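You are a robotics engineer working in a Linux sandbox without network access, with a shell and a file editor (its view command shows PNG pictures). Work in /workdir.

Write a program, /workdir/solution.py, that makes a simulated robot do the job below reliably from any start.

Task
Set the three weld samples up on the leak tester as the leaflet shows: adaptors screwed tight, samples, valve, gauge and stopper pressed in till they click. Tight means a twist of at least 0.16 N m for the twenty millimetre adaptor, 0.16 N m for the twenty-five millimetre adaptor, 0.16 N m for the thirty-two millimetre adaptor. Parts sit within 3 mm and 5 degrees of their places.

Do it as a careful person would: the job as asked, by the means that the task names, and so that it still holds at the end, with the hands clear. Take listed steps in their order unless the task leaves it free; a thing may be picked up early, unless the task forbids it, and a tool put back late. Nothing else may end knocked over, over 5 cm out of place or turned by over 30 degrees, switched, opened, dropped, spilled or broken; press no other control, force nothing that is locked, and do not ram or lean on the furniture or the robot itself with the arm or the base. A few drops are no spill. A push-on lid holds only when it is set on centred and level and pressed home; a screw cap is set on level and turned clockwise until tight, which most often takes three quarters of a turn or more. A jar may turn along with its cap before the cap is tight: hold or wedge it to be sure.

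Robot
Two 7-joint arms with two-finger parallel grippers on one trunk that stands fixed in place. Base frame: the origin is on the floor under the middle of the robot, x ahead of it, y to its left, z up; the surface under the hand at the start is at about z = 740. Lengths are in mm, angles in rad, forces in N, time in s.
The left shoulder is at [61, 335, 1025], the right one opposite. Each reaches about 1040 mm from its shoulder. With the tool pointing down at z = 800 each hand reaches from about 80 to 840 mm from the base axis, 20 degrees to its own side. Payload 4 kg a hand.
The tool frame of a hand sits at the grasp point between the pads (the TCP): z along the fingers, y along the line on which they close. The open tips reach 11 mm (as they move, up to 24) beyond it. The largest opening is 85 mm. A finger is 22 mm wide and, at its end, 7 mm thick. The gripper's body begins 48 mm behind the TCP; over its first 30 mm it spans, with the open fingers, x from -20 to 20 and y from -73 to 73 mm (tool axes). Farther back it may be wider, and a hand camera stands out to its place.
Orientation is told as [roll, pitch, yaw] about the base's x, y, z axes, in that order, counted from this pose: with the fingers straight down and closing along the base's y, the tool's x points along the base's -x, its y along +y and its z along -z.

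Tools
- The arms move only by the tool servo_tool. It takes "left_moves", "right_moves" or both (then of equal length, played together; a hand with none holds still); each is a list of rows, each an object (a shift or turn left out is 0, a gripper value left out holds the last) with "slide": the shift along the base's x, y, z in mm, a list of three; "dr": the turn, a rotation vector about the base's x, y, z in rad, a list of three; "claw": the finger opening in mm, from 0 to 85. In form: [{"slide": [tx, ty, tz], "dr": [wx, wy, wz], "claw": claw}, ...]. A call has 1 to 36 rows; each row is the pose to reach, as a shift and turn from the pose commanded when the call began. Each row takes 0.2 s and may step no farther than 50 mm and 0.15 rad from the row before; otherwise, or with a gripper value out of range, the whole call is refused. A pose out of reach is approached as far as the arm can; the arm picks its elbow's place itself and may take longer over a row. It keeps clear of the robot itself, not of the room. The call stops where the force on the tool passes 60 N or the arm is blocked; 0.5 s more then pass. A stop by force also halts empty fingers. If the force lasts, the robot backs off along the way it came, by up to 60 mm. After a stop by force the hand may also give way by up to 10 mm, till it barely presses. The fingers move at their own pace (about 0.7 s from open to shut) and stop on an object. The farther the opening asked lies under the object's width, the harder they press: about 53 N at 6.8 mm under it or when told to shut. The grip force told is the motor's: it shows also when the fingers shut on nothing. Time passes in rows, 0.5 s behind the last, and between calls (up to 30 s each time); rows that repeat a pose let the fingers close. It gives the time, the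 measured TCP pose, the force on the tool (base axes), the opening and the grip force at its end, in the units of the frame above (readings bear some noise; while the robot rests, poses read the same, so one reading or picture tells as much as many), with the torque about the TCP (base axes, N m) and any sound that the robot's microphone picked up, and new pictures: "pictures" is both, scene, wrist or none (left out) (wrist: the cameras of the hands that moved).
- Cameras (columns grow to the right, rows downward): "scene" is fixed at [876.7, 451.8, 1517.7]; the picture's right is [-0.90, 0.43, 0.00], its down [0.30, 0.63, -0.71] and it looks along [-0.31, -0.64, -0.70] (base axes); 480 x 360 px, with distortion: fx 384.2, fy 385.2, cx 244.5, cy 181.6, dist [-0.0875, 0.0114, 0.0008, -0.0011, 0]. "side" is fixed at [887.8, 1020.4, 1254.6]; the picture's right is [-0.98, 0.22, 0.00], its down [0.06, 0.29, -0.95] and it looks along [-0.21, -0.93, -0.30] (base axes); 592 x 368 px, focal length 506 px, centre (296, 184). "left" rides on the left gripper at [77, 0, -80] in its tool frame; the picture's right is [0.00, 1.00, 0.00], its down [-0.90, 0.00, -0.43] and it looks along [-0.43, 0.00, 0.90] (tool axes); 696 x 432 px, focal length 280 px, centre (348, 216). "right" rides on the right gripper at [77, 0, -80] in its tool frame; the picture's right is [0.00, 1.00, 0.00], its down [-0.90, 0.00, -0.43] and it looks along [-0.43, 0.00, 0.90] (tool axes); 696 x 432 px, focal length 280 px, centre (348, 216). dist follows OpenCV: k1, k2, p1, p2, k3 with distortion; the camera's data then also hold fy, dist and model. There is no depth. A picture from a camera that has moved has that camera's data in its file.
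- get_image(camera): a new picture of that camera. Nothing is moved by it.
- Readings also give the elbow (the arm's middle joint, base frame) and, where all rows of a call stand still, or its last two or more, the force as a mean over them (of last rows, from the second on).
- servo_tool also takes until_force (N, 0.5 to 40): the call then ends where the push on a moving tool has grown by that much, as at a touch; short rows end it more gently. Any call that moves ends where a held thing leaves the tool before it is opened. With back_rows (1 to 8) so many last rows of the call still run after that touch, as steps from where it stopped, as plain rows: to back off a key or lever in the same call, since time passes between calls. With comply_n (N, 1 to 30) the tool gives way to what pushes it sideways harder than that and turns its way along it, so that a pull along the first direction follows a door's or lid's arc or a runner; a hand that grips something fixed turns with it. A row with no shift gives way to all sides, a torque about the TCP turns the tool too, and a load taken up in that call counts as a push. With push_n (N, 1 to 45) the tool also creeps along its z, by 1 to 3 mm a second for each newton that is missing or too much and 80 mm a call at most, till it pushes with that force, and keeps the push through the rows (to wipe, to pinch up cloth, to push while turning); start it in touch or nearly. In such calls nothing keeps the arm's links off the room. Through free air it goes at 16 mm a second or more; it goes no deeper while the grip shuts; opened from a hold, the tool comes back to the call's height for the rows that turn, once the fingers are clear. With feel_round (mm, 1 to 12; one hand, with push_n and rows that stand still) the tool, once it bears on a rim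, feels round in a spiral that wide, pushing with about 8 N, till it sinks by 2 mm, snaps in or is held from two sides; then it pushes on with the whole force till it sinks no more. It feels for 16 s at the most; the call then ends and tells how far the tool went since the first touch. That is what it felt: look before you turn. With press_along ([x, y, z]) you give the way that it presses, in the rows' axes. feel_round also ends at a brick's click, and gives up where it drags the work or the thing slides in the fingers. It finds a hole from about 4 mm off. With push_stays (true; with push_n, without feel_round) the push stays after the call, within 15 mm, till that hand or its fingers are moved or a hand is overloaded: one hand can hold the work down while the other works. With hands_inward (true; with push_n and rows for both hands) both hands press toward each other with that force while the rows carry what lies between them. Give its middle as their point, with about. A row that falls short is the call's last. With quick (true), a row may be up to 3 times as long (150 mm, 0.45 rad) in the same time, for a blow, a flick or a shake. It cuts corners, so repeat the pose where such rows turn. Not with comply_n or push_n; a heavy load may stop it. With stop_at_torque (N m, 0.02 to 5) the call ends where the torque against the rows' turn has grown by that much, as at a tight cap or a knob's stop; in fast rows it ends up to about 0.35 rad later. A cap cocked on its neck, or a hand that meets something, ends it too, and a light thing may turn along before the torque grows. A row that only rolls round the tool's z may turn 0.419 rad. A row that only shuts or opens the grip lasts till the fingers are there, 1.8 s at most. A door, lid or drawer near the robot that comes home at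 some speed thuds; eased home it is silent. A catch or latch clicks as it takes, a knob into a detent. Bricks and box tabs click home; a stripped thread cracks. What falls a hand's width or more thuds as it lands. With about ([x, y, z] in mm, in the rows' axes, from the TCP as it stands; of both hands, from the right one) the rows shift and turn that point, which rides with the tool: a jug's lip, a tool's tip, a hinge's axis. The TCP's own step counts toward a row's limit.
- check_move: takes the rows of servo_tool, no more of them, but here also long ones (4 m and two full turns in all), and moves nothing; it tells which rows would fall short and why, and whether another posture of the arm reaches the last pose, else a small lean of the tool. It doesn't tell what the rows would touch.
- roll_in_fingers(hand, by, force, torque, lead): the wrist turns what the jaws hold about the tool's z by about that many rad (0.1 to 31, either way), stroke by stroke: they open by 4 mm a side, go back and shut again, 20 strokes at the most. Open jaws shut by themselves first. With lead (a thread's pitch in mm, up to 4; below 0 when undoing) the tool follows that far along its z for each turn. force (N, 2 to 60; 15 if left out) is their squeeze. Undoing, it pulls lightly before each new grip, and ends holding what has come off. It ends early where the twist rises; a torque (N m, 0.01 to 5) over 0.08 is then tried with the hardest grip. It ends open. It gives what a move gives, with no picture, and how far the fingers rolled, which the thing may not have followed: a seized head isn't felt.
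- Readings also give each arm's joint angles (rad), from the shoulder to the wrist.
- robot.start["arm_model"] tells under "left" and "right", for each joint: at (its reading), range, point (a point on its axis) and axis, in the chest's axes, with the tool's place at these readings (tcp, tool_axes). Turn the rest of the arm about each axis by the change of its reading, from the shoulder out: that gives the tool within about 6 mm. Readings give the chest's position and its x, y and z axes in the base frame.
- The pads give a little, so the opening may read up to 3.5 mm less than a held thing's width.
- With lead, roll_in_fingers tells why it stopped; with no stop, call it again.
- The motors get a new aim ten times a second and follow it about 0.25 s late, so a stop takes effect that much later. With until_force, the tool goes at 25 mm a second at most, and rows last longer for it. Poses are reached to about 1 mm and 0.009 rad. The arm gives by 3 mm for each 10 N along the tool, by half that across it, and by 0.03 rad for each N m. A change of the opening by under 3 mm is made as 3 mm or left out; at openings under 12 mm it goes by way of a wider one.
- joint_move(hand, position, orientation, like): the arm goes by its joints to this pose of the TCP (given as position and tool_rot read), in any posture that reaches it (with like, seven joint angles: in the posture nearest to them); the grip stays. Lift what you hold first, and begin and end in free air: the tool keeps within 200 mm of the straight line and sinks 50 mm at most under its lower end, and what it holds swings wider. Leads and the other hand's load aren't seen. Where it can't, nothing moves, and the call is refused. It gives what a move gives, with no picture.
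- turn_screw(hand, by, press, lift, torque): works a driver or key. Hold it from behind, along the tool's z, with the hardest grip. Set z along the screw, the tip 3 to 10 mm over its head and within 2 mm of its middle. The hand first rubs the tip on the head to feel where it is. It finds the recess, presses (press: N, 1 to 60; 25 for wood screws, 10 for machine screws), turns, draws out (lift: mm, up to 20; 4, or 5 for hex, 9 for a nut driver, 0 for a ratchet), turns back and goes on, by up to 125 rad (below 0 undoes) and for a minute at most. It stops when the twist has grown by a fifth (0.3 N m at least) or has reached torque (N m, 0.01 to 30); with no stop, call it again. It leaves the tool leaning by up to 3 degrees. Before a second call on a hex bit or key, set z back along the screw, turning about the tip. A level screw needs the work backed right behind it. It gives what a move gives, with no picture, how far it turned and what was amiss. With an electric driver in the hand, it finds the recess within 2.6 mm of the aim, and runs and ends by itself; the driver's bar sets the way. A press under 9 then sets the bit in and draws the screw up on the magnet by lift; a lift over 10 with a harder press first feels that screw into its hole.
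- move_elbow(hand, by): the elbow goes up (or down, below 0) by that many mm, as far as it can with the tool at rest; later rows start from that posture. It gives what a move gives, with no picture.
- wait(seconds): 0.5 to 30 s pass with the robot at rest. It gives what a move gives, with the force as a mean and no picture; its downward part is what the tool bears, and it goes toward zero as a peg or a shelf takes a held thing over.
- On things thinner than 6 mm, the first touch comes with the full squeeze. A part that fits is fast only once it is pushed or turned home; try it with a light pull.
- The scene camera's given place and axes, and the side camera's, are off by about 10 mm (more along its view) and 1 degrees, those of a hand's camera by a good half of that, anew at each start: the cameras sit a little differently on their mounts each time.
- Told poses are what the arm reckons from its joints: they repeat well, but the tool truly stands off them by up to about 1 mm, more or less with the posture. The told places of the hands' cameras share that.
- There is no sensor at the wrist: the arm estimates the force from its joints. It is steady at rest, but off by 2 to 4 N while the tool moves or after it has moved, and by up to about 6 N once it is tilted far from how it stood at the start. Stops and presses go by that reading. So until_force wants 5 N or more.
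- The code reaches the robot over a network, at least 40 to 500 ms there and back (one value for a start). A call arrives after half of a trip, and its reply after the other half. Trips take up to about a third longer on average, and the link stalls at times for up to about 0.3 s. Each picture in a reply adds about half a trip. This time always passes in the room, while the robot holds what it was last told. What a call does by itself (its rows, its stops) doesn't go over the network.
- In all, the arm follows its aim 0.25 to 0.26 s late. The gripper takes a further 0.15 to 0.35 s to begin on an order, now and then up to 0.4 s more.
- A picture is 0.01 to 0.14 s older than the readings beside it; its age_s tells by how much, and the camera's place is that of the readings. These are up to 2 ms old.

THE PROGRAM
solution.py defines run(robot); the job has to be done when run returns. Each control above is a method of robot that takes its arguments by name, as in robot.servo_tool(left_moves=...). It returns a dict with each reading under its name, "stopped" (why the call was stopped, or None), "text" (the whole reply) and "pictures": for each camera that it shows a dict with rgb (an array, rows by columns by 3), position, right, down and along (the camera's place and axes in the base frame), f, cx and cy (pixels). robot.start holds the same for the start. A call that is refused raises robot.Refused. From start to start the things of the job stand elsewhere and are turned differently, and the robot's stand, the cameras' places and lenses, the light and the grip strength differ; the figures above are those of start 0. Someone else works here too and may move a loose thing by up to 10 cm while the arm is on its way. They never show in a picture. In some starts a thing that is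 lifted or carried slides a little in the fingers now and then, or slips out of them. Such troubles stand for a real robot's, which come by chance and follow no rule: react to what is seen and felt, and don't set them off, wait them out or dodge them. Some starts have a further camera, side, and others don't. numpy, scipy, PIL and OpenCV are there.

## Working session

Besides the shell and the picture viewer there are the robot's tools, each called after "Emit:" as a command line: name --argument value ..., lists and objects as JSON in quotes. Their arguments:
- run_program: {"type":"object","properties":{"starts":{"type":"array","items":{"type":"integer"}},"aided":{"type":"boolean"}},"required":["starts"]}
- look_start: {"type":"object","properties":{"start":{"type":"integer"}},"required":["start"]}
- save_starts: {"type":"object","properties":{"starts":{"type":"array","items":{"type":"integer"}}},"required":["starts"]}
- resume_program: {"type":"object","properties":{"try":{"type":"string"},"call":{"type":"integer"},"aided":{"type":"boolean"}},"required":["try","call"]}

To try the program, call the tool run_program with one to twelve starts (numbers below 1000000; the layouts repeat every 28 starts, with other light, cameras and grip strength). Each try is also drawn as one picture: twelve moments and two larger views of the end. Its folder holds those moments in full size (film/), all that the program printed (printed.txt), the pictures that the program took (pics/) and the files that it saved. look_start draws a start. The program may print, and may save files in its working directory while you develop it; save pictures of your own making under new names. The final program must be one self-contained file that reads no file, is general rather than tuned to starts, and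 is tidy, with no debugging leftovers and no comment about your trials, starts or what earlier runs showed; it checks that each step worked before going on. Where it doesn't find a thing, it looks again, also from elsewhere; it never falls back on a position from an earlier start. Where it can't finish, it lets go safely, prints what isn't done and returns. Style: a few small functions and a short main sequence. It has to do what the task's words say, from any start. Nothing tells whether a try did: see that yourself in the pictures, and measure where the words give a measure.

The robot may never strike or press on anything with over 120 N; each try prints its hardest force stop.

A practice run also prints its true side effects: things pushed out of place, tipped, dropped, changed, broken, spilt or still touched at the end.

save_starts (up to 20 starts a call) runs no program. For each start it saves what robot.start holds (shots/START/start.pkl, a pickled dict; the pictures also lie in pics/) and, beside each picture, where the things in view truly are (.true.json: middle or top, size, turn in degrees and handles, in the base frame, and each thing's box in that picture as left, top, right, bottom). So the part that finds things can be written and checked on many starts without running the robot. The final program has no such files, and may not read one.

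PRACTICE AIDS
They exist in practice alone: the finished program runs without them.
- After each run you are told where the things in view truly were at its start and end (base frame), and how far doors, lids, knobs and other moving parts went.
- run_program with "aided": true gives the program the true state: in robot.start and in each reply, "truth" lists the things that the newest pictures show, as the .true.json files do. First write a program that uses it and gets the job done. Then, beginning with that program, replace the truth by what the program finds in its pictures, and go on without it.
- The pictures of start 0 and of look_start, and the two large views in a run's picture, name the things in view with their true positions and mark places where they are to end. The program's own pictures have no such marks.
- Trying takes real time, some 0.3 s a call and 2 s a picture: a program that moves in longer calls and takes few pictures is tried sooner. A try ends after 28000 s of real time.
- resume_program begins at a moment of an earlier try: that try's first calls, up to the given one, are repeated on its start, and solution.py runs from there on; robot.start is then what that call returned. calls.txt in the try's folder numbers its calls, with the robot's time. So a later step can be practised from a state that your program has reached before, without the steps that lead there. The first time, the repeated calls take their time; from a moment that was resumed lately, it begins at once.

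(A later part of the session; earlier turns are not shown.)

```bash
cd /workdir && cat src/c_vision.py
```

```text
# ---------------------------------------------------------------- seeing

CAMERA = frame([77, 0, -79.3]) @ spin(Y, -0.4455) @ spin(Z, PI / 2)  # in the tool frame


class View:
    """One picture; that of a hand's camera also knows the arm and how the hand stood."""

    def __init__(self, picture, arm=None):
        self.rgb, self.arm = np.asarray(picture["rgb"]), arm
        axes = np.transpose([picture["right"], picture["down"], picture["along"]])
        self.told = frame(picture["position"], Rotation.from_matrix(axes).as_rotvec())
        self.focal, self.middle = picture["f"], np.array([picture["cx"], picture["cy"]]) - 0.5
        self.bend = picture.get("dist", [0, 0])[:2]
        self.hand = moved(arm.pose, hand_solids(arm.gap)[:8]) if arm else []

    @property
    def pose(self):
        return self.told @ self.arm.mount.pose if self.arm else self.told

    def project(self, points):
        pose = self.pose
        local = (points - place_of(pose)) @ pose[:3, :3]
        flat = local[..., :2] / np.maximum(local[..., 2:], 1)
        if any(self.bend):
            square = np.minimum(np.sum(flat ** 2, -1, keepdims=True), 2)
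            flat = flat * (1 + self.bend[0] * square + self.bend[1] * square ** 2)
        return (flat * self.focal + self.middle).astype(np.float32)

    def rays(self, pixels):
        return unit(np.c_[(pixels - self.middle) / self.focal, np.ones(len(pixels))]) @ self.pose[:3, :3].T

    def shows(self, points, solids, colour=None):
        """Which points lie in the picture unhidden; with a colour: and before a thing of another."""
        eye, pixels = place_of(self.pose), self.project(points)
        share, hit = cast(eye, points, solids + self.hand)
        shown = (1 - share) * norm(points - eye, axis=1) < 1
        if colour is not None:
            shown &= np.array([solid.colour for solid in solids + self.hand] + [colour])[hit] != colour
        return shown & (pixels > 3).all(1) & (pixels < np.array(self.rgb.shape[1::-1]) - 4).all(1)

    def learn_colours(self, table):
        """How well each pixel suits each colour, judged against the colour of the table's top."""
        def over(value, low, high):
            return np.clip((value - low) / (high - low), 0, 1)

        self.light = cv2.GaussianBlur(self.rgb.astype(np.float32), (0, 0), 0.7) / np.float32(table.mean())
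        level = np.log((self.light * table.mean() + 8) / (table + 8)).astype(np.float32)
        red, bright, blue = level[..., 0] - level[..., 1], level[..., 1], level[..., 2] - level[..., 1]
        neutral = over(blue - red, 0.12, 0.28) * over(red, -0.6, -0.4) * over(blue, 0.65, 0.45)
        maps = {GREEN: over(red, -0.4, -0.8) * over(blue, 0.1, -0.2), BLUE: over(blue, 0.4, 0.65) * over(red, 0.3, 0),
                RED: over(red, 0.35, 0.7), BRASS: over(blue, -0.1, -0.3) * over(red, -0.5, -0.3),
                BLACK: np.maximum(neutral * over(bright, 0.2, -0.2), over(bright, -1, -1.4)),
                GREY: neutral * over(bright, -0.6, -0.2)}
        maps[WOOD] = over(np.hypot(red, blue), 0.25, 0.12)
        self.colours = [np.uint8(255 * maps[colour]) for colour in sorted(maps)]

    def suits(self, colours, pixels):
        """How well the pixels (last but one axis: one for each colour) suit the colours, 0 to 1."""
        result = np.zeros(pixels.shape[:-1], np.float32)
        for colour in set(colours):
            result[..., colours == colour] = sample(self.colours[colour], pixels[..., colours == colour, :]) / 255
        return result


def sample(image, pixels):
    flat = np.ascontiguousarray(pixels, np.float32).reshape(-1, pixels.shape[-2], 2)
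    values = cv2.remap(image, flat, None, cv2.INTER_LINEAR)
    return values.reshape(pixels.shape[:-1] + image.shape[2:])


def guess_bench(views):
    """Roughly where the tester is: a pale bar of its size with the brown top all round it."""
    def mean(image, size, ahead, left):
        return np.roll(cv2.blur(image, size), (-ahead, -left), (0, 1))

    cells = grid(range(-700, 700, 5), range(-700, 700, 5), [32]).reshape(280, 280, 3)
    found = []
    for heading in np.radians(range(-90, 90, 5)):
        points, score = carry(frame([550, 100, TABLE_HEIGHT], heading * Z), cells), 0
        for view in views:
            pale = np.log(view.rgb[..., 2].astype(np.float32) + 30)
            flat = cv2.remap(pale, view.project(points), None, cv2.INTER_LINEAR, borderMode=cv2.BORDER_REPLICATE)
            steps = [mean(flat, (16, 8), 0, v) - mean(flat, (16, 5), u, v) for u in (-11, 11) for v in (-16, 0, 16)]
            steps += [mean(flat, (16, 8), 0, 16 * end) - mean(flat, (5, 8), 0, 31 * end) for end in (-1, 1)]
            contrast = np.clip(np.sort(steps, 0)[:3].mean(0), 0, 0.7)
            score = score + cv2.dilate(contrast, np.ones((7, 7))) + 0.2 * contrast
        found.append((score.max(), frame(points.reshape(-1, 3)[score.argmax()] - 32 * Z, heading * Z)))
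    return max(found, key=lambda entry: entry[0])[1]


def find_edges(view, thing, others, width):
    """Match the thing's visible edges with edges in the picture, up to width pixels to each side.

    Gives the model's points, the edges' normals, the pixels found and how good each one is."""
    eye, own = place_of(view.pose), thing.solids
    step = max(norm(eye - place_of(thing.pose)) / 80, max(solid.half.max() for solid in own) / 25)
    points, directions = map(np.concatenate, zip(*(edges(solid, eye, step) for solid in own)))
    seen = view.shows(points, own + others)
    points, pixels = points[seen], view.project(points[seen])
    along = unit(view.project(points + directions[seen]) - pixels)
    normals = along @ np.array([[0, 1], [-1, 0]])
    solids = own + others
    hits = cast(eye, eye + view.rays(np.r_[pixels - 1.5 * normals, pixels + 1.5 * normals]), solids + view.hand)[1]
    hits = hits.reshape(2, -1)
    colours = np.array([solid.colour for solid in solids + view.hand] + [-1])[hits]
    sides = np.where(hits < len(own), colours, -1)
    keep = (sides.max(0) >= 0) & (hits.max(0) < len(solids))
    points, pixels, along, normals, sides = points[keep], pixels[keep], along[keep], normals[keep], sides[:, keep]
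    worth = np.where(colours[0] == colours[1], 0.3, 1.0)[keep]
    if not keep.any():
        return points, normals, pixels, worth, worth
    offsets = np.arange(-width - 2, width + 2.1, 0.5)
    lines = pixels + offsets[:, None, None] * normals
    profile = sum(sample(view.light, lines + aside * along) for aside in (-1.2, 0, 1.2)) / 3
    slope = norm(profile[2:] - profile[:-2], axis=2)
    before, here, after = slope[2:-4], slope[3:-3], slope[4:-2]
    merit = here / (here + 0.05 + 0.05 * profile[4:-4].mean(2)) * (here >= np.maximum(before, after))
    for side, other, beside in ((*sides, lines[:-8]), (*sides[::-1], lines[8:])):
        match = view.suits(np.where(side < 0, other, side), beside)
        merit = merit * (0.25 + 0.75 * np.where(side < 0, 1 - match, match))
    best = np.argmax(merit / (1 + (offsets[4:-4, None] / width) ** 2), 0), np.arange(len(points))
    peak = 0.25 * (after - before)[best] / np.maximum((2 * here - before - after)[best], 1e-6)
    found = pixels + (offsets[4:-4][best[0]] + np.clip(peak, -0.5, 0.5))[:, None] * normals
    return carry(inv(thing.pose), points), normals, found, merit[best], worth


def fit(things, views, others, loose, widths=(8, 5, 3, 2, 2)):
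    """Move what is loose till the things' edges lie on those of the views; tell how well they do.

    loose lists (thing or camera mount, frame to move it in, spread of its six freedoms)."""
    def put(change):
        for (item, pivot, spread), home, part in zip(loose, homes, change.reshape(-1, 6)):
            item.pose = pivot @ frame(*(part * spread).reshape(2, 3)) @ inv(pivot) @ home

    def misses(change):
        put(change)
        return np.concatenate([np.sum(normals * (view.project(carry(thing.pose, points)) - found), 1)
                               for view, thing, points, normals, found, _, _ in matches])

    homes, change = [item.pose for item, _, _ in loose], np.zeros(6 * len(loose))
    for width in widths:
        matches = [(view, thing, *find_edges(view, thing, others + [
            solid for other in things if other is not thing for solid in other.solids], width))
                   for view in views for thing in things]
        merit, worth = (np.concatenate([match[k] for match in matches]) for k in (5, 6))
        miss = misses(change)
        slopes = np.array([(misses(change + nudge) - miss) / 0.02 for nudge in 0.02 * np.eye(len(change))])
        step = np.zeros(len(change))
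        for scale in (width / 2, width / 3, width / 4):
            weighted = slopes * merit * worth / (1 + ((miss + step @ slopes) / scale) ** 2) / width
            step = -np.linalg.solve(weighted @ slopes.T + np.eye(len(change)), weighted @ miss + change)
        change = change + step
        miss = misses(change)
    return np.sum(worth * merit / (1 + miss ** 4)) / (worth.sum() + 10)


def guesses(part, rest, views, others, cells):
    """The likeliest poses of a part that rests in this way over one of the cells, by its colours."""
    eye, below = 5000 * Z, grid(range(-48, 49, 6), range(-24, 25, 6), [0])
    share, hit = cast(eye, below, moved(rest, part.shape))
    colours = np.array([solid.colour for solid in part.shape] + [WOOD])[hit]
    points = eye + (below[colours != WOOD] - eye) * share[colours != WOOD, None]
    colours = colours[colours != WOOD]
    weights = 1 / np.bincount(colours)[colours] / len(set(colours))
    telling = points[colours == colours.min()]
    anchor = telling[norm(telling - telling.mean(0), axis=1).argmin()]
    spots = cells + anchor[2] * Z
    suit = np.array([view.suits(np.array([colours.min()]), view.project(spots[:, None]))[:, 0] for view in views])
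    spots, suit = spots[suit.max(0) > 0.5], suit[:, suit.max(0) > 0.5]
    seen = np.array([view.shows(spots, others, colours.min()) for view in views])
    support = (suit * seen).sum(0) / (seen.sum(0) + 0.5)
    best = np.argsort(-support)[:min(500, np.sum(support > 0.3))]
    if not len(best):
        return []
    poses = frame(spots[best, None], np.outer(circle(20), Z)) @ frame(-anchor)
    score = np.zeros(poses.shape[:2])
    for view, shown in zip(views, seen[:, best]):
        if shown.any():
            score[shown] += view.suits(colours, view.project(carry(poses[shown], points))) @ weights
    score, poses = (score / (seen[:, best].sum(0)[:, None] + 0.5)).ravel(), poses.reshape(-1, 4, 4) @ rest
    ends, found = carry(poses, np.outer([0, part.length], Z)), []
    while len(found) < 3 and score.max() > 0.3:
        index = score.argmax()
        found.append(poses[index])
        score[norm(ends - ends[index], axis=2).max(1) < 25] = 0
    return found


def refine(part, views, others):
    """Fit a loose part to the nearest views that show it; tell how well it fits.

    If it fits about as well resting on the flat top under it, it is taken to do so."""
    marks = carry(part.pose, part.skin[::len(part.skin) // 12])
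    views = [view for view in views if view.shows(marks, others).mean() > 0.5]
    views = sorted(views, key=lambda view: norm(place_of(view.pose) - part.middle))[:4]
    if not views:
        return 0
    widths = [width for width in (16, 10) if width * norm(place_of(views[0].pose) - part.middle) < 3000]
    loose = (part, frame(part.middle), [5, 5, 3, 0.05, 0.05, 0.2])
    quality = fit([part], views, others, [loose], widths + [6, 4, 3, 2])
    free, ends = part.pose, np.outer([0, part.length], Z)
    ground = part.middle - Z * min(cast(part.middle, part.middle[None] - Z, others)[0][0], 1000)
    rests = (frame(ground, np.outer(circle(240), Z))[:, None] @ part.rests).reshape(-1, 4, 4)
    errors = norm(carry(rests, ends) - carry(free, ends), axis=2).max(1)
    if errors.min() < 4:
        part.pose = rests[np.argmin(errors - rests[:, :3, 0] @ free[:3, 0])]
        resting = fit([part], views, others, [(part, frame(part.middle), [3, 3, 0, 0, 0, 0.1])], (3, 2, 2))
        if resting > 0.85 * quality and clearance(carry(part.pose, part.skin), others) > -2:
            return resting
    part.pose = free
    return quality


def search(part, views, others, cells):
    """Put the part where it best fits the views, over one of the cells; tell how well it fits."""
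    def attempt(start):
        part.pose = start
        quality = refine(part, views, others)
        room = clearance(carry(part.pose, part.skin), others)
        results.append((quality * (room > -6) - 0.05 * (part.pose[2, 2] < -0.5), part.pose))
        results.sort(key=lambda result: -result[0])

    results, known = [], [] if part.pose is None else [part.pose]
    for start in known + [guess for rest in part.rests for guess in guesses(part, rest, views, others, cells)]:
        attempt(start)
    if not results:
        return 0
    part.pose = results[0][1]
    if abs(part.pose[2, 2]) < 0.5:
        attempt(frame(part.middle, PI * Z) @ frame(-part.middle) @ part.pose)
    search.results = results  # DEV
    quality, part.pose = results[0]
    return quality
```

```bash
cd /workdir && cat src/d_arm.py src/e_cell.py src/f_plan.py src/g_job.py
```

```text
# ---------------------------------------------------------------- the arms

JOINT_MARGINS = np.array([[0.1, 0.1, 0.9, 0.2, 0.3, 2.17, 0.2], [0.1, 0.1, 0.9, 0.1, 0.3, 0.06, 0.2]])
LEVELS = TABLE_HEIGHT + np.array([0, 100, 130, 160, 200, 250, 330])


class Setback(Exception):
    """A step didn't go as planned."""


def glide(start, end, steps, long_way=0):
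    """Poses on a straight line: the tool's axis swings the shortest way, and it rolls about it."""
    tilt = swing(start[:3, 2], end[:3, 2])
    rest = inv(frame(turn=tilt) @ start) @ end
    roll = np.arctan2(rest[1, 0], rest[0, 0])
    roll -= long_way * np.copysign(2 * PI, roll)
    share = np.linspace(0, 1, steps + 1)[1:]
    poses = spin(tilt, share) @ start @ spin(Z, share * roll)
    poses[:, :3, 3] = place_of(start) + np.outer(share, place_of(end) - place_of(start))
    return poses


def rows_between(start, end, long_way=0, step=45.0):
    """The glide between two poses, cut as finely as the servo's rows have to be."""
    first = glide(start, end, 100, long_way)[0]
    steps = 100 * max(norm(place_of(first) - place_of(start)) / step, norm(turn_of(first @ inv(start))) / 0.13)
    return glide(start, end, int(steps) + 1, long_way)


class Link:
    """The robot, with its newest readings."""

    def __init__(self, robot):
        self.robot, self.reading = robot, robot.start

    def call(self, name, **arguments):
        try:
            self.reading = getattr(self.robot, name)(**arguments)
        except self.robot.Refused as refusal:
            raise Setback(f"{name} was refused: {refusal}")
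        return self.reading


class Arm:
    """One arm: its readings, its kinematics and its moves."""

    def __init__(self, link, side):
        self.link, self.side, self.calibrated = link, side, False
        self.model = {key: np.array(value) for key, value in link.robot.start["arm_model"][side].items()}
        self.chest, self.tool = frame(link.reading["chest position"]), frame(self.model["tcp"])
        self.chest[:3, :3] = np.transpose(link.reading["chest axes"])
        self.tool[:3, :3] = self.model["tool_axes"].T
        joints = carry(self.chest, np.r_[self.model["point"][1::2], [self.model["tcp"]]])
        self.shoulder, self.lengths = joints[0], norm(np.diff(joints, axis=0), axis=1)
        self.low, self.high = self.model["range"].T + JOINT_MARGINS * [[1], [-1]]
        self.mount = Thing("camera mount", [], np.eye(4))

    def read(self, name):
        return np.array(self.link.reading[f"{self.side}_{name}"], float)

    @property
    def pose(self):
        turn = Rotation.from_euler("xyz", self.read("tool_rot")).as_rotvec()
        return frame(self.read("position"), turn) @ spin(Y, PI)

    @property
    def angles(self):
        return self.read("joint angles")

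    @property
    def gap(self):
        return float(np.clip(self.read("finger_gap"), 0, 85))

    @property
    def solids(self):
        points = self.forward(self.angles)[1]
        return [rod(points[k], points[k + 2], 55) for k in (1, 3)] + moved(self.pose, hand_solids(self.gap))

    def forward(self, angles):
        """The tool's pose, and each joint's point and axis, at these angles."""
        points, axes = self.model["point"], unit(self.model["axis"])
        turns = frame(points, (angles - self.model["at"])[:, None] * axes) @ frame(-points)
        links = np.array(list(itertools.accumulate(turns, np.matmul, initial=self.chest))[1:])
        return links[-1] @ self.tool, carry(links, points[:, None])[:, 0], (links[:, :3, :3] @ axes[..., None])[..., 0]

    def strain(self, tools):
        """How awkward the tool poses are with the elbow up; infinite where they are out of reach."""
        (upper, fore, hand), fingers = self.lengths, tools[:, :3, 2]
        wrist = place_of(tools) - hand * fingers - self.shoulder
        far, along = norm(wrist, axis=1, keepdims=True), unit(wrist)
        ahead = np.clip((far ** 2 + upper ** 2 - fore ** 2) / (2 * far), 1 - upper, upper - 1)
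        elbow = ahead * along + np.sqrt(upper ** 2 - ahead ** 2) * unit(Z - along * along[:, 2:])
        forearm, slack = wrist - elbow, upper + fore - far[:, 0]
        bend = norm(swing(forearm, fingers), axis=1)
        twist = norm(swing(np.cross(elbow, forearm), np.cross(forearm, fingers)), axis=1)
        stoop = np.sum(elbow[:, :2] * unit(wrist[:, :2]), 1)
        excess = [1 - slack / 50, slack / 100 - 3.5, 2 * bend - 3.2, 1.5 - 3 * bend, twist - 1.7, 1 - stoop / 100]
        possible = (slack > 8) & (slack < 470) & (bend > 0.25) & (bend < 1.95) & (twist < 2.5)
        return np.where(possible, np.maximum(excess, 0).sum(0), np.inf)

    def follow(self, angles, path, obstacles):
        """The joint angles as the servo leads the tool along the path, as far as the arm gets."""
        low, high = np.minimum(self.low, angles - 0.1), np.maximum(self.high, angles + 0.1)
        (tool, points, axes), trace, forearms = self.forward(angles), [], []
        for goal in path:
            jacobian = np.c_[np.cross(axes, place_of(tool) - points) / 1000, axes]
            error = np.r_[(place_of(goal) - place_of(tool)) / 1000, turn_of(goal @ inv(tool))]
            change = jacobian @ np.linalg.solve(jacobian.T @ jacobian + 2e-5 * np.eye(6), error)
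            angles = angles + change
            if abs(change).max() > 0.7 or (angles < low).any() or (angles > high).any():
                break
            tool, points, axes = self.forward(angles)
            trace.append(angles)
            forearms.append(np.linspace(points[3], points[5], 6))
        return trace and trace[:np.cumprod(clearance(np.array(forearms), obstacles, 70) > 65).sum()]

    def at_ease(self, angles):
        return bool((angles > self.low).all() and (angles < self.high).all())

    def route(self, start, angles, goal, obstacles, body):
        """The lowest free way for the body (points in the tool frame) and the last angles, or None."""
        for long_way in (0, 1):
            for level in LEVELS:
                up, over = (shift(Z, max(level - pose[2, 3], 0)) @ pose for pose in (start, goal))
                across = rows_between(up, over, long_way)
                if clearance(carry(glide(up, over, 2 * len(across), long_way), body), obstacles, 20).min() < 20:
                    continue
                path = np.r_[[start], rows_between(start, up), [up], across, [over], rows_between(over, goal)]
                trace = self.follow(angles, path, obstacles)
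                if len(trace) == len(path) and self.at_ease(trace[-1]):
                    return path[1:], trace[-1]
                break
        return None

    def servo(self, rows, **options):
        return self.link.call("servo_tool", **{f"{self.side}_moves": rows}, **options)

    def play(self, path, claw=None, **options):
        """Lead the tool along the path in one call."""
        start, fingers = self.pose, {} if claw is None else {"claw": claw}
        return self.servo([{"slide": (place_of(pose) - place_of(start)).tolist(),
                            "dr": turn_of(pose @ inv(start)).tolist(), **fingers} for pose in path], **options)

    def move(self, goal, **options):
        return self.play(rows_between(self.pose, goal), **options)

    def run(self, path, claw=None):
        """Play a path through free air, and make sure that the tool gets to its end."""
        for piece in np.array_split(path, (len(path) + 19) // 20):
            stopped = self.play(piece, claw)["stopped"]
            if stopped or norm(place_of(self.pose) - place_of(piece[-1])) > 8:
                raise Setback(f"the {self.side} hand fell short: {stopped}")

    def raise_elbow(self):
        if abs(self.angles[2]) > 0.8:
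            self.link.call("move_elbow", hand=self.side, by=150)


# ---------------------------------------------------------------- the bench as it is known

SURVEY = np.array([[-80, -220, 0], [80, -220, 0], [50, 0, 0], [80, 220, 0], [-80, 220, 0], [-100, 0, 0]])
OPEN_HAND = skin(hand_solids(85), 22)
DEGREE = PI / 180


class Cell:
    """The robot at its bench, and what is known of the things there."""

    def __init__(self, robot):
        self.link = Link(robot)
        self.arms = [Arm(self.link, side) for side in ("left", "right")]
        views = [View(robot.start["pictures"][name]) for name in ("scene", "left", "right")]
        self.tester, self.leaflet = Thing("tester", TESTER, guess_bench(views)), Thing("leaflet", LEAFLET)
        adaptors = [Adaptor(self.tester, *sizes) for sizes in ((32, 46), (25, 39), (20, 34))]
        samples = [Sample(*sizes) for sizes in zip(adaptors, (32, 25, 20), (90, 96, 84), (34, 33, 32))]
        tops = [Valve(samples[2]), Gauge(samples[1]), Stopper(samples[0])]
        self.parts = samples + adaptors + tops
        self.steps = [[step[1], step[0], step[2]] for step in (adaptors, samples, tops)]  # the middle one first
        self.arm, self.table_colour = None, {}

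    def things(self, *without):
        things = [thing for thing in [self.tester] + self.parts if thing not in without]
        return moved(self.tester.pose, FITTINGS) + [solid for thing in things for solid in thing.solids]

    def scenery(self, *without):
        """What a camera may see."""
        return self.things(*without) + moved(self.tester.pose, TABLE) + self.leaflet.solids

    def obstacles(self, *without):
        """What the hands have to keep off, apart from each other."""
        leaflet = [] if self.leaflet.pose is None else moved(self.leaflet.pose, LEAFLET_ROOM)
        return self.things(*without) + moved(self.tester.pose, ROOM) + leaflet + ROBOT

    def other(self, arm):
        return self.arms[arm is self.arms[0]]

    def wander(self, arm, goals, costs):
        """Take the open hand to the best of the goals, high over the table; tell whether it got there."""
        arm.raise_elbow()
        obstacles = self.obstacles() + moved(self.tester.pose, UNSEEN) + self.other(arm).solids
        costs = costs + arm.strain(goals) + 0.15 * norm(turn_of(goals @ inv(arm.pose)), axis=1)
        costs[clearance(carry(goals, OPEN_HAND), obstacles, 25) < 25] = np.inf
        for goal in goals[cheapest(costs, 30)]:
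            way = arm.route(arm.pose, arm.angles, goal, obstacles, OPEN_HAND)
            if way:
                arm.run(way[0], 85)
                return True
        return False

    def park(self, arm):
        """Take the hand out to its own side."""
        far, bearing, roll = grid([240, 300], [0.2, 0.45, 0.7], circle(8)).T
        spots = frame(arm.shoulder + 50 * Z) @ spin(Z, np.sign(arm.shoulder[1]) * bearing) @ shift(X, far)
        if not self.wander(arm, spots @ spin(Z, roll) @ spin(Y, PI), -2 * bearing):
            raise Setback(f"the {arm.side} hand has no way aside")

    def work_with(self, arm):
        if arm is not self.arm:
            self.park(self.other(arm))
            self.arm = arm

    def photo(self, arm):
        view = View(arm.servo([{}], pictures="wrist")["pictures"][arm.side], arm)
        spots = carry(self.tester.pose, grid(range(-220, 100, 12), range(-365, 370, 12), [0]))
        spots = spots[view.shows(spots, self.things())]
        if len(spots) > 20:
            self.table_colour[arm] = np.median(sample(view.rgb, view.project(spots)), 0)
        view.learn_colours(self.table_colour.get(arm, np.full(3, 128)))
        return view

    def look(self, arm, targets, distance, earlier=()):
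        """Pictures of the targets, each from a side that the others don't have."""
        views, (tilt, side, roll) = [], grid([0.05, 0.3, 0.55, 0.8], circle(10), circle(8)).T
        for target in targets:
            cameras = frame(target) @ spin(Z, side) @ spin(Y, PI - tilt) @ spin(Z, roll) @ shift(Z, -distance)
            goals = cameras @ inv(CAMERA)
            costs = np.where(goals[:, 2, 2] < -0.5, 0.5 * tilt, np.inf)
            for view in [*earlier, *views]:
                costs += 0.6 * np.exp(-(norm(turn_of(cameras @ inv(view.told)), axis=1) / 0.8) ** 2)
                costs += 0.6 * np.exp(-(norm(place_of(cameras) - place_of(view.told), axis=1) / 120) ** 2)
            if self.wander(arm, goals, costs):
                views.append(self.photo(arm))
        return views

    def calibrate(self, arm, views):
        """Fit the tester, the leaflet and the way the arm's camera sits on its mount to the views."""
        tester, leaflet, others = self.tester, self.leaflet, self.things(self.tester)
        mount = (arm.mount, np.eye(4), [4, 4, 8] + 3 * [DEGREE / 2])
        if leaflet.pose is None:
            fit([tester], views, [], [(tester, tester.pose, [20, 20, 0, 0, 0, 8 * DEGREE])], (25, 20, 12, 8))
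        fit([tester], views, others, [(tester, tester.pose, [10, 10, 0, 0, 0, 3 * DEGREE]), mount], (12, 8, 6, 4, 3))
        leaflet.pose = tester.pose @ shift(X, 212)
        loose = (leaflet, leaflet.pose, [25, 40, 0, 0, 0, 5 * DEGREE])
        fit([leaflet], views, self.things(), [loose], (40, 30, 20, 12, 8, 4, 2))
        bench = Thing("bench", TESTER + TABLE, tester.pose)
        loose = (bench, bench.pose, [3, 3, 0.1, 0, 0, DEGREE])
        quality = fit([bench], views, others + leaflet.solids, [loose, mount], (4, 3, 2, 2))
        tester.pose, arm.calibrated = bench.pose, quality > 0.3
        print("calibrated", arm.side, len(views), round(quality, 2))  # DEV
        if not arm.calibrated:
            raise Setback("the tester isn't where it seemed to be")

    def table_cells(self):
        """Places on the table, and on what is fixed to it."""
        cells = grid(range(-235, 330, 5), range(-395, 400, 5), [0])
        share = np.minimum(cast(1e5 * Z, cells, TESTER[:1] + FITTINGS)[0], 1)
        return carry(self.tester.pose, cells + np.outer(1e5 * (1 - share), Z))

    def survey(self, arm):
        """Look the whole table over and find the parts that are still loose."""
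        self.work_with(arm)
        views = self.look(arm, carry(self.tester.pose, SURVEY), 420)
        if len(views) < 3:
            raise Setback(f"the {arm.side} hand can't look the table over")
        self.calibrate(arm, views)
        for part in self.parts:
            if not part.done and search(part, views, self.scenery(part), self.table_cells()) < 0.25:
                part.pose = None


# ---------------------------------------------------------------- planning a part's move

HOVER = 55.0
Move = namedtuple("Move", "cost arm part grip hold goal")


def tilt_cost(downward, steepest=1.65):
    tilt = np.arccos(np.clip(downward, -1, 1))
    return np.where(tilt < steepest, 0.5 * tilt ** 2, np.inf)


def rate(cell, part, grip, poses, holds, costs):
    """Add to the costs (one for each arm) how awkward it is to hold the part so at these poses.

    Gives the indices of the best ones that leave the hand free to come and go, and their costs."""
    obstacles, tools = cell.obstacles(part), poses @ holds
    costs = costs + np.transpose([arm.strain(tools) for arm in cell.arms])
    index, tightness = np.arange(len(tools)), np.zeros(len(tools))
    for thinning, count in ((13, 15000), (1, 700)):
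        index = index[cheapest(costs[index].min(1) + tightness[index], count)]
        if len(index):
            fingers = clearance(carry(tools[index], grip.fingers[::thinning]), obstacles, 7)
            body = clearance(carry(tools[index], grip.body[::thinning]), obstacles, 25)
            lifted = inv(poses[index]) @ shift(Z, np.array([[6], [16], [30]])) @ tools[index]
            own = clearance(carry(lifted, grip.open_pads[::thinning]), part.shape).min(0)
            tightness[index] = (7 - fingers) / 8 + (25 - body) / 30
            index = index[(fingers > 1.5) & (body > 6) & (own > 1.5)]
    return index, costs[index] + tightness[index, None]


def moves(cell, part, grip, goals, goal_costs, steepest):
    """The moves by which this grip can take the part to one of the goals."""
    fingers = grip.holds[:, :3, 2]
    placing = goal_costs + tilt_cost(-fingers @ goals[:, 2, :3].T, steepest)
    picking = grip.costs + tilt_cost(-fingers @ part.pose[2, :3]) + placing.min(1)
    changing = [0.0 if arm is cell.arm else 0.5 if arm.calibrated else 1.0 for arm in cell.arms]
    poses = np.broadcast_to(part.pose, grip.holds.shape)
    picks, costs = rate(cell, part, grip, poses, grip.holds, picking[:, None] + changing)
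    rows, ends = np.nonzero(np.isfinite(placing[picks]))
    holds, extra = grip.holds[picks[rows]], placing[picks[rows], ends] - placing.min(1)[picks[rows]]
    pairs, costs = rate(cell, part, grip, goals[ends], holds, costs[rows] + extra[:, None])
    return [Move(cost, arm, part, grip, holds[pair], goals[ends[pair]])
            for pair, both in zip(pairs, costs) for arm, cost in zip(cell.arms, both) if cost < np.inf]


def laden(move):
    """Points on the hand and the part that it holds, in the tool frame."""
    return np.r_[move.grip.hand, carry(inv(move.hold), move.part.skin[::7])]


def plan(cell, part, goals, goal_costs, steepest=1.65):
    """The best move of the part to one of the goals for which an arm has a way, or None."""
    options = [move for grip in part.grips for move in moves(cell, part, grip, goals, goal_costs, steepest)]
    failed = set()
    for move in sorted(options, key=lambda move: move.cost):
        arm, pick, place = move.arm, part.pose @ move.hold, move.goal @ move.hold
        coming, going = ((arm, *np.round(pose[:3] * [2.5, 2.5, 2.5, 0.01]).flat) for pose in (pick, place))
        if coming in failed or going in failed or len(failed) > 40:
            continue
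        parked = cell.other(arm).solids if arm is cell.arm else []
        way = arm.route(arm.pose, arm.angles, shift(Z, HOVER) @ pick, cell.obstacles() + parked, move.grip.hand)
        if way and arm.route(pick, way[1], place, cell.obstacles(part) + parked, laden(move)):
            return move
        failed.add(going if way else coming)
    return None


def plan_fitting(cell, part):
    """The best move of the part straight to its seat; the gauge's dial should look to the front."""
    heading = turn_of(cell.tester.pose)[2]
    askew = circle(24) - PI
    costs = (askew != 0) * (1.5 + 0.2 * abs(askew)) * isinstance(part, Gauge)
    goals = part.seat @ spin(Z, heading + PI + askew)
    return plan(cell, part, goals, costs, 0.3 if isinstance(part, Adaptor) else 1.65)


def handy_hold(grip, attitude):
    """The hold by which a part that rests so on a bare table is best taken and stood up."""
    tools, fingers = attitude @ grip.holds, grip.holds[:, :3, 2]
    lowest = (tools[:, 2, :3] @ np.r_[grip.fingers, grip.body].T).min(1) + tools[:, 2, 3]
    costs = grip.costs + tilt_cost(-tools[:, 2, 2]) + tilt_cost(-fingers[:, 2]) + abs(tools[:, 2, 1])
    return grip.holds[np.argmin(np.where(lowest > 3, costs, np.inf))]


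def plan_clearing(cell, part):
    """The best move of the part to another free place, from where it will be handy to take."""
    standing, _, lying = part.rests
    squat, upright = isinstance(part, (Adaptor, Stopper)), part.pose[2, 2] > 0.9
    attitudes = [(standing, 0)] if squat or upright else []
    attitudes += [] if upright else [(lying @ spin(Z, over), 3 * squat) for over in (0, PI)]
    u, v, heading = grid(range(-190, -60, 20), range(-330, 340, 20), circle(12)).T
    spots, grip = frame(np.c_[u, v, 0 * u], np.outer(heading, Z)), part.grips[0]
    goals, goal_costs = [], []
    for attitude, cost in attitudes:
        outline, poses = carry(spots @ attitude, part.skin[::15]), cell.tester.pose @ spots @ attitude
        room = clearance(carry(poses, part.skin[::15]), cell.things(), 40)
        usable = (room > 8) & (outline[..., 0] > -205).all(1) & (abs(outline[..., 1]) < 365).all(1)
        costs = np.where(usable, cost + (40 - room) / 25 + np.hypot(u, v) / 400, np.inf)
        holds = np.broadcast_to(handy_hold(grip, attitude), poses.shape)
        index, costs = rate(cell, part, grip, poses, holds, costs[:, None])
        best = cheapest(costs.min(1), 200)[::2]
        goals, goal_costs = goals + list(poses[index[best]]), goal_costs + list(costs.min(1)[best])
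    return plan(cell, part, np.array(goals), np.array(goal_costs)) if goals else None


def run(robot):
    cell = Cell(robot)
    cell.survey(min(cell.arms, key=lambda arm: norm(arm.shoulder - place_of(cell.tester.pose))))
    import pickle
    pickle.dump((cell.tester.pose, cell.leaflet.pose, [p.pose for p in cell.parts], [a.mount.pose for a in cell.arms], cell.arm.side), open("cell.pkl", "wb"))
    print([p.name for p in cell.parts if p.pose is None], cell.arm.angles)
```

```bash
cd /workdir && cat dev/build.sh dev/bed.py dev/t18.py dev/t19.py dev/all.sh dev/data.py; ls dev dev/cells | head -120; ls runs
```

```text
cd /workdir
cat src/[a-z]_*.py > dev/prog.py
if [ "$1" = clean ]; then cp dev/prog.py solution.py; else cat dev/prog.py $1 dev/hooks.py > solution.py; fi
python3 -c "import ast;ast.parse(open('solution.py').read())" && wc -l dev/prog.py
from data import *
class Mock(Fake):
    def __init__(s,start): s.start=start
def bed(s):
    tp,lp,pp,side,start,last=pickle.load(open(f'/workdir/dev/cells/{s}.pkl','rb'))
    old=P.guess_bench,P.View; P.guess_bench=lambda v:tp; P.View=lambda *a:None
    start=dict(start,pictures={k:None for k in('scene','left','right')}); cell=Cell(Mock(start)); P.guess_bench,P.View=old
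    cell.link.reading=dict(last); cell.leaflet.pose=lp
    for p,q in zip(cell.parts,pp): p.pose=q
    cell.by=dict(zip(KEYS,cell.parts)); cell.key={p:k for k,p in cell.by.items()}
    cell.arm=[a for a in cell.arms if a.side==side][0]; cell.arm.calibrated=True
    def setarm(arm,pose,angles):
        r=cell.link.reading; r[arm.side+'_position']=place_of(pose); r[arm.side+'_joint angles']=angles
        r[arm.side+'_tool_rot']=Rotation.from_matrix((pose@spin(Y,PI))[:3,:3]).as_euler('xyz')
    for arm in cell.arms:
        def run(path,claw=None,arm=arm):
            tr=arm.follow(arm.angles,np.r_[[arm.pose],path],[]); assert len(tr)==len(path)+1,'follow'
            setarm(arm,path[-1],tr[-1])
        def raise_elbow(arm=arm):
            a=arm.angles
            if abs(a[2])<=0.8: return
            for _ in range(60):
                tool,pts,ax=arm.forward(a); J=np.c_[np.cross(ax,place_of(tool)-pts)/1000,ax]
                n=np.linalg.svd(J.T)[2][-1]; up=sum(n[i]*np.cross(ax[i],pts[3]-pts[i])[2] for i in range(3))
                if abs(up)<8: break
                b=a+0.05*n*np.sign(up)
                if (b<arm.model['range'][:,0]+.05).any() or (b>arm.model['range'][:,1]-.05).any(): break
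                a=b
            setarm(arm,arm.pose,a)
        arm.run=run; arm.raise_elbow=raise_elbow
    cell.setarm=setarm
    return cell
def act(cell,m):
    arm,part=m.arm,m.part; pick,place=part.pose@m.hold,m.goal@m.hold
    w=arm.route(arm.pose,arm.angles,shift(Z,HOVER)@pick,cell.obstacles(),m.grip.hand)
    w=arm.route(pick,w[1],place,cell.obstacles(part),laden(m))
    up=shift(Z,50)@place; tr=arm.follow(w[1],[up,up],[]); cell.setarm(arm,*((up,tr[-1]) if tr else (place,w[1]))); part.pose=m.goal; arm.raise_elbow()
def desc(cell,m):
    a,b=m.part.pose@m.hold,m.goal@m.hold
    return f"{cell.key[m.part]}{m.arm.side[0].upper()}{m.part.grips.index(m.grip)}:{m.cost:.1f}({np.degrees(np.arccos(min(1,-a[2,2]))):.0f},{np.degrees(np.arccos(min(1,-b[2,2]))):.0f})"
from bed import *
import warnings; warnings.simplefilter("ignore")
def shut_in(cell,part):
    others=[p for p in cell.parts if p is not part and not p.done]; saved=[p.pose for p in others]
    for step in cell.steps:
        for p in step:
            if p in others: p.pose=p.seat
        if part in step: break
    m=plan_fitting(cell,part)
    for p,q in zip(others,saved): p.pose=q
    return m is None
for s in ([int(x) for x in sys.argv[1].split(',') if x] if ',' in sys.argv[1] else range(28)[int(sys.argv[1])::2]):
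    cell=bed(s); out=f'{s:2d}'; t=time.time(); n=0
    def switch(m):
        global out
        try: cell.work_with(m.arm)
        except Setback:
            out+=f' NOPARK{cell.arm.angles}'; sg=np.sign(cell.arm.shoulder[1]); cell.setarm(cell.arm,frame([270,1.3*cell.arm.shoulder[1],1090],PI*Y),np.array([-.18*sg,-.19,.22*sg,1.88,0,1.45,1.5])); cell.arm=m.arm
        m.arm.calibrated=True; out+=' |'
    for step in cell.steps:
        if step is cell.steps[1]:
            for p in cell.steps[2]:
                if shut_in(cell,p):
                    m=plan_clearing(cell,p)
                    if m and m.arm is not cell.arm: switch(m); m=plan_clearing(cell,p)
                    if m: out+=' PRE '+desc(cell,m); act(cell,m)
        cleared={p:0 for p in step}
        for it in range(14):
            todo=[p for p in step if not p.done]
            if not todo: break
            for p in todo:
                kind=''; m=plan_fitting(cell,p); n+=1
                if not m and cleared[p]<2: kind='CLR '; m=plan_clearing(cell,p)
                if m: break
            if not m:
                out+=' STUCK:'+','.join(cell.key[p] for p in todo)
                pickle.dump(([p.pose for p in cell.parts],cell.link.reading,cell.arm.side),open(f'cells/stuck{s}.pkl','wb'))
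                for p in todo: p.pose=p.seat; p.done=True
                break
            if m.arm is not cell.arm: switch(m); continue
            out+=' '+kind+desc(cell,m); act(cell,m); cleared[p]+=bool(kind)
            if not kind: m.part.done=not isinstance(m.part,Gauge) or m.goal[:3,0]@cell.tester.pose[:3,0]<-0.99
    print(out,f'{(time.time()-t):.0f}s',flush=True)
from bed import *
import warnings; warnings.simplefilter('ignore')
s=int(sys.argv[1]); cell=bed(s); p=cell.by[sys.argv[2]]
for k in sys.argv[3:]: cell.by[k].pose=cell.by[k].seat
print('part',carry(inv(cell.tester.pose),carry(p.pose,np.outer([0,p.length],Z))).ravel(),'leaflet',place_of(inv(cell.tester.pose)@cell.leaflet.pose))
for g in p.grips:
    tools=p.pose@g.holds; st=np.array([a.strain(tools) for a in cell.arms]).min(0); ok=np.isfinite(st)&(tools[:,2,2]<0)
    tools=tools[ok]; ob=cell.obstacles(p)
    if not ok.any(): print('unreachable'); continue
    f=clearance(carry(tools,g.fingers),ob,7); b=clearance(carry(tools,g.body),ob,25)
    own=clearance(carry(inv(p.pose)@shift(Z,np.array([[6],[16],[30]]))@tools,g.open_pads),p.shape).min(0)
    print(len(g.holds),'reach',ok.sum(),'fingers',(f>1.5).sum(),'body',(b>6).sum(),'own',(own>1.5).sum(),'f&b',((f>1.5)&(b>6)).sum(),'all',((f>1.5)&(b>6)&(own>1.5)).sum(),'best f',f[(b>6)&(own>1.5)].max(initial=-99),'best b',b[(f>1.5)&(own>1.5)].max(initial=-99))
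om=P.moves
def mv(*a):
    r=om(*a); print('moves',len(r),len(a[3])); return r
P.moves=mv
for a in cell.arms:
    def route(st,an,goal,ob,body,a=a,o=a.route):
        r=o(st,an,goal,ob,body); print(a.side[0],int(bool(r)),end=' '); return r
    a.route=route
for f in (plan_fitting,plan_clearing):
    m=f(cell,p); print(m and desc(cell,m))
cd /workdir/dev; export OMP_NUM_THREADS=1 OPENBLAS_NUM_THREADS=1
python3 $1 0 2 > o0.txt 2>&1 & python3 $1 1 2 > o1.txt 2>&1; wait; sort -n o0.txt o1.txt
import sys,glob,pickle,time,types,os; sys.path.insert(0,'/workdir/dev')
import numpy as np, cv2
from base import load, truth, SHORT
from mont import mont
import prog as P
from prog import *
np.set_printoptions(precision=2,suppress=True,linewidth=170)
KEYS='s32 s25 s20 a32 a25 a20 val gau sto'.split()
class Fake:
    class Refused(Exception): pass
    def __init__(s,start): s.start=start; s.next=None
    def servo_tool(s,**k): return s.next
def open_cell(path,bench=None):
    """cell + all views of a logged run"""
    L=load(path+'/log.pkl'); robot=Fake(L[0][2])
    if bench is not None: old=P.guess_bench; P.guess_bench=lambda v:bench
    cell=Cell(robot)
    if bench is not None: P.guess_bench=old
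    views=[]; T={}
    for k,(n,kw,r) in enumerate(L):
        if 'truth' in r: T={**truth(r),**T}
        if k:
            for arm in cell.arms:
                if arm.side in r.get('pictures',{}):
                    robot.next=r; v=cell.photo(arm); v.k=k; v.truth=truth(r); v.tool=arm.pose; v.gap=arm.gap; views.append(v)
    cell.by=dict(zip(KEYS,cell.parts))
    return cell,views,T,L
def survey_path(s): return sorted(glob.glob(f'/workdir/runs/01[0-4]_start{s}'))[-1]
def draw(v,things,others=[],scale=1,img=None,found=0):
    im=cv2.resize(v.rgb[...,::-1].copy(),None,fx=scale,fy=scale,interpolation=cv2.INTER_CUBIC) if img is None else img
    for t in things:
        if t.pose is None: continue
        pts,n,f,m,w=find_edges(v,t,others+[s for o in things if o is not t for s in o.solids],found or 2)
        for p,q,mm in zip(v.project(carry(t.pose,pts)),f,m):
            x,y=np.round((p+.5)*scale-.5).astype(int); im[y,x]=(255,0,255)
            if scale>2: cv2.circle(im,(x,y),1,(255,0,255),-1)
            if found and mm>0.2:
                x,y=np.round((q+.5)*scale-.5).astype(int); cv2.circle(im,(x,y),1 if scale>2 else 0,(0,255,255),-1)
    return im
def crop(v,im,point,size,scale):
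    p=(v.project(np.array(point,float))+.5)*scale-.5
    return cv2.getRectSubPix(im,(size*scale,size*scale),(float(round(p[0])),float(round(p[1]))))
PAL=np.array([[0,255,0],[255,60,0],[0,0,255],[255,255,255],[255,0,255],[0,200,255],[40,60,80]])
def classes(v): return np.clip(np.tensordot(np.dstack(v.colours)/255,PAL,1),0,255).astype(np.uint8)
dev:
all.sh
ba.py
base.py
bed.py
bench0.pkl
build.sh
cells
data.py
hooks.py
lay.py
m.png
m2.png
mont.py
nopark12.pkl
nopark15.pkl
nopark16.pkl
nopark18.pkl
nopark2.pkl
nopark25.pkl
nopark26.pkl
nopark7.pkl
o0.txt
o1.txt
prog.py
src_v1
t1.py
t10.py
t11.py
t12.py
t13.py
t14.py
t15.py
t16.py
t17.py
t18.py
t19.py
t2.py
t20.py
t21.py
t3.py
t4.py
t5.py
t6.py
t7.py
t8.py
t9.py

dev/cells:
0.pkl
1.pkl
10.pkl
11.pkl
12.pkl
13.pkl
14.pkl
15.pkl
16.pkl
17.pkl
18.pkl
19.pkl
2.pkl
20.pkl
21.pkl
22.pkl
23.pkl
24.pkl
25.pkl
26.pkl
27.pkl
3.pkl
4.pkl
5.pkl
6.pkl
7.pkl
8.pkl
9.pkl
stuck0.pkl
stuck1.pkl
stuck10.pkl
stuck11.pkl
stuck17.pkl
stuck19.pkl
stuck2.pkl
stuck22.pkl
stuck23.pkl
stuck24.pkl
stuck26.pkl
stuck27.pkl
stuck3.pkl
stuck4.pkl
stuck5.pkl
stuck7.pkl
003_start2
004_start6
005_start6
006_start6
007_start6
008_start6
009_start0
010_start0
010_start7
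010_start9
011_start1
011_start10
011_start11
011_start12
011_start13
011_start14
011_start2
011_start3
011_start4
011_start5
011_start6
011_start8
012_start15
013_start16
013_start17
013_start18
013_start19
013_start20
013_start21
013_start22
013_start23
013_start24
013_start25
013_start26
013_start27
014_start17
014_start23
014_start25
014_start26
```

View /workdir/start0/pics/000_scene.png

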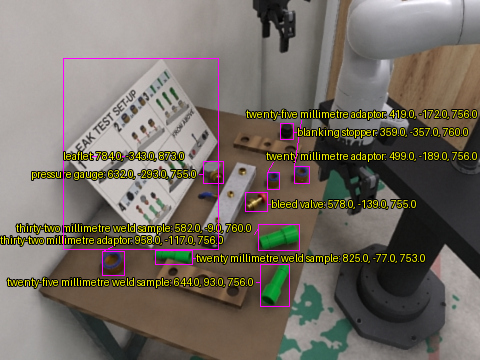

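```bash
cd /workdir && cat dev/hooks.py dev/base.py dev/mont.py; ls runs/008_start6 runs/009_start0; cat runs/008_start6/calls.txt | cut -c1-260 | head -80
```

```text
import pickle as _pk, time as _tm
class _Log:
    def __init__(s,robot):
        s._r=robot; s.start=robot.start; s.Refused=robot.Refused; s._f=open('log.pkl','wb')
        s._put('start',{},robot.start)
    def _put(s,name,kw,r):
        r=dict(r)
        if 'pictures' in r:
            r['pictures']={k:{**{a:b for a,b in c.items() if a!='rgb'},'png':cv2.imencode('.png',np.asarray(c['rgb'])[...,::-1])[1]} for k,c in r['pictures'].items()}
        _pk.dump((name,kw,r),s._f); s._f.flush()
    def __getattr__(s,name):
        f=getattr(s._r,name)
        def call(**kw):
            r=f(**kw); s._put(name,kw,r); return r
        return call
_run=run
def run(robot):
    np.set_printoptions(precision=2,suppress=True,linewidth=170)
    t=_tm.time(); c=_tm.process_time()
    try: _run(_Log(robot))
    finally: print('real %.0f cpu %.0f'%(_tm.time()-t,_tm.process_time()-c), _tm.strftime('%H:%M:%S'))
import numpy as np, cv2, pickle
from scipy.spatial.transform import Rotation as Rot
R0=np.diag([-1.,1,-1])
def unit(v): v=np.asarray(v,float); return v/np.linalg.norm(v)
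class B:
    def __init__(s,robot): s.r=robot; s.last=robot.start; s.n=0
    def pose(s,h):
        return np.array(s.last[h+'_position']), Rot.from_euler('xyz',s.last[h+'_tool_rot']).as_matrix()@R0
    def go(s,h,p,R=None,claw=None,step=45,**kw):
        p0,Ra=s.pose(h)
        if R is None: R=Ra
        d=np.asarray(p,float)-p0; w=Rot.from_matrix(R@Ra.T).as_rotvec()
        n=int(max(1,np.ceil(np.linalg.norm(d)/step),np.ceil(np.linalg.norm(w)/0.14)))
        rows=[dict(slide=(d*k/n).tolist(),dr=(w*k/n).tolist()) for k in range(1,n+1)]
        if claw is not None:
            for r in rows: r['claw']=claw
        s.last=s.r.servo_tool(**{h+'_moves':rows},**kw)
        if s.last['stopped']: print('STOP',s.last['stopped'])
        return s.last
    def cam_at(s,h,eye,target,down):
        a=unit(np.array(target,float)-eye); d=np.array(down,float); d=unit(d-a*(d@a)); r=np.cross(d,a)
        C=np.array([[0,1,0],[-0.9024,0,-0.4309],[-0.4309,0,0.9024]]).T
        R=np.array([r,d,a]).T@C.T
        R=Rot.from_matrix(R).as_matrix()
        return np.array(eye)-R@[77,0,-80],R
class Log:
    """dev proxy: records every call"""
    def __init__(s,robot):
        s._r=robot; s.start=robot.start; s.Refused=robot.Refused; s._f=open('log.pkl','wb'); s._n=0
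        s._put('start',{},robot.start)
    def _put(s,name,kw,r):
        r=dict(r)
        if 'pictures' in r:
            r['pictures']={k:{**{a:b for a,b in c.items() if a!='rgb'},'png':cv2.imencode('.png',np.asarray(c['rgb'])[...,::-1])[1]} for k,c in r['pictures'].items()}
        pickle.dump((name,kw,r),s._f); s._f.flush()
    def __getattr__(s,name):
        f=getattr(s._r,name)
        def call(**kw):
            r=f(**kw); s._put(name,kw,r); return r
        return call
SHORT={'twenty millimetre adaptor':'a20','twenty-five millimetre adaptor':'a25','thirty-two millimetre adaptor':'a32','twenty millimetre weld sample':'s20','twenty-five millimetre weld sample':'s25','thirty-two millimetre weld sample':'s32','bleed valve':'val','pressure gauge':'gau','blanking stopper':'sto','leaflet':'leaf'}
def truth(r): return {SHORT[t['name']]:t for t in r.get('truth',[])}
def toolR(yaw,pitch=0,roll=0): return Rot.from_euler('xyz',[roll,pitch,yaw]).as_matrix()@R0
def load(path):
    out=[]
    with open(path,'rb') as f:
        while True:
            try: e=pickle.load(f)
            except EOFError: break
            for c in e[2].get('pictures',{}).values(): c['rgb']=cv2.imdecode(c.pop('png'),1)[...,::-1].copy()
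            out.append(e)
    return out
def show(tag,r,h='right'):
    std=('t','stopped','text','truth','pictures','chest position','chest axes')
    ex={k:v for k,v in r.items() if k not in std and not k.startswith('left_') and not k.startswith('right_') and 'allow' not in k and not k.startswith('stopped in')}
    print(tag,'t',r['t'],r[h+'_position'],r[h+'_tool_rot'],'F',r[h+'_force'],'T',r[h+'_torque'],'gap',r[h+'_finger_gap'],r[h+'_grip_force'],(r['stopped'] or '')[:150],ex or '')
import cv2, numpy as np, sys
def mont(files, out, cols, scale=1.0, label=True):
    ims=[]
    for f in files:
        im=cv2.imread(f) if isinstance(f,str) else f.copy()
        if im is None: continue
        if scale!=1: im=cv2.resize(im,None,fx=scale,fy=scale,interpolation=cv2.INTER_CUBIC if scale>1 else cv2.INTER_AREA)
        if label and isinstance(f,str): cv2.putText(im,f[-32:],(3,14),0,0.45,(0,255,255),1)
        ims.append(im)
    h=max(i.shape[0] for i in ims); w=max(i.shape[1] for i in ims)
    rows=(len(ims)+cols-1)//cols
    M=np.zeros((rows*h,cols*w,3),np.uint8)
    for k,i in enumerate(ims):
        M[k//cols*h:k//cols*h+i.shape[0],k%cols*w:k%cols*w+i.shape[1]]=i
    cv2.imwrite(out,M)
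if __name__=='__main__':
    mont(sys.argv[4:],sys.argv[1],int(sys.argv[2]),float(sys.argv[3]))
runs/008_start6:
calls.txt
film
film.png
log.pkl
pics
printed.txt
solution.py

runs/009_start0:
calls.txt
film
film.png
log.pkl
pics
printed.txt
solution.py
1 2.6 s servo_tool
2 5.3 s servo_tool
3 6.4 s servo_tool
4 8.6 s servo_tool
5 9.7 s servo_tool
6 9.8 s get_image
7 11.4 s servo_tool
8 11.7 s get_image
9 12.6 s servo_tool
10 12.8 s get_image
11 15.3 s servo_tool
12 15.4 s get_image
13 38.9 s roll_in_fingers
14 39.1 s get_image
15 73.1 s roll_in_fingers
16 73.3 s get_image
17 108.7 s roll_in_fingers
18 108.8 s get_image
19 125.4 s roll_in_fingers
20 125.6 s get_image
21 138.8 s roll_in_fingers
22 139.0 s get_image
23 143.9 s servo_tool
24 144.1 s get_image
25 146.3 s servo_tool
26 147.5 s servo_tool
27 150.0 s servo_tool
28 151.1 s servo_tool
29 151.3 s get_image
30 153.0 s servo_tool
31 153.2 s get_image
32 154.2 s servo_tool
33 154.3 s get_image
34 157.8 s servo_tool
35 158.0 s get_image
36 191.4 s roll_in_fingers
37 191.6 s get_image
38 225.4 s roll_in_fingers
39 225.6 s get_image
40 267.5 s roll_in_fingers
41 267.7 s get_image
42 280.6 s roll_in_fingers
43 280.7 s get_image
44 293.6 s roll_in_fingers
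45 293.8 s get_image
46 296.3 s servo_tool
47 299.6 s servo_tool
48 303.2 s servo_tool
49 306.1 s servo_tool
50 308.7 s servo_tool
51 309.8 s servo_tool
52 311.3 s servo_tool
53 313.4 s servo_tool
54 315.6 s servo_tool
55 318.5 s servo_tool
56 321.4 s servo_tool
57 324.1 s servo_tool
58 325.1 s servo_tool
59 325.3 s get_image
60 331.2 s servo_tool
61 331.4 s get_image
62 333.8 s servo_tool
63 336.1 s servo_tool
64 338.4 s servo_tool
65 340.7 s servo_tool
66 340.9 s get_image
67 343.2 s servo_tool
68 343.4 s get_image
69 346.1 s servo_tool
70 347.2 s servo_tool
71 347.4 s get_image
72 349.3 s servo_tool
73 350.6 s servo_tool
74 351.9 s servo_tool
75 353.0 s servo_tool
76 354.7 s servo_tool
77 356.2 s servo_tool
78 356.4 s get_image
79 357.8 s servo_tool
80 358.6 s servo_tool
```

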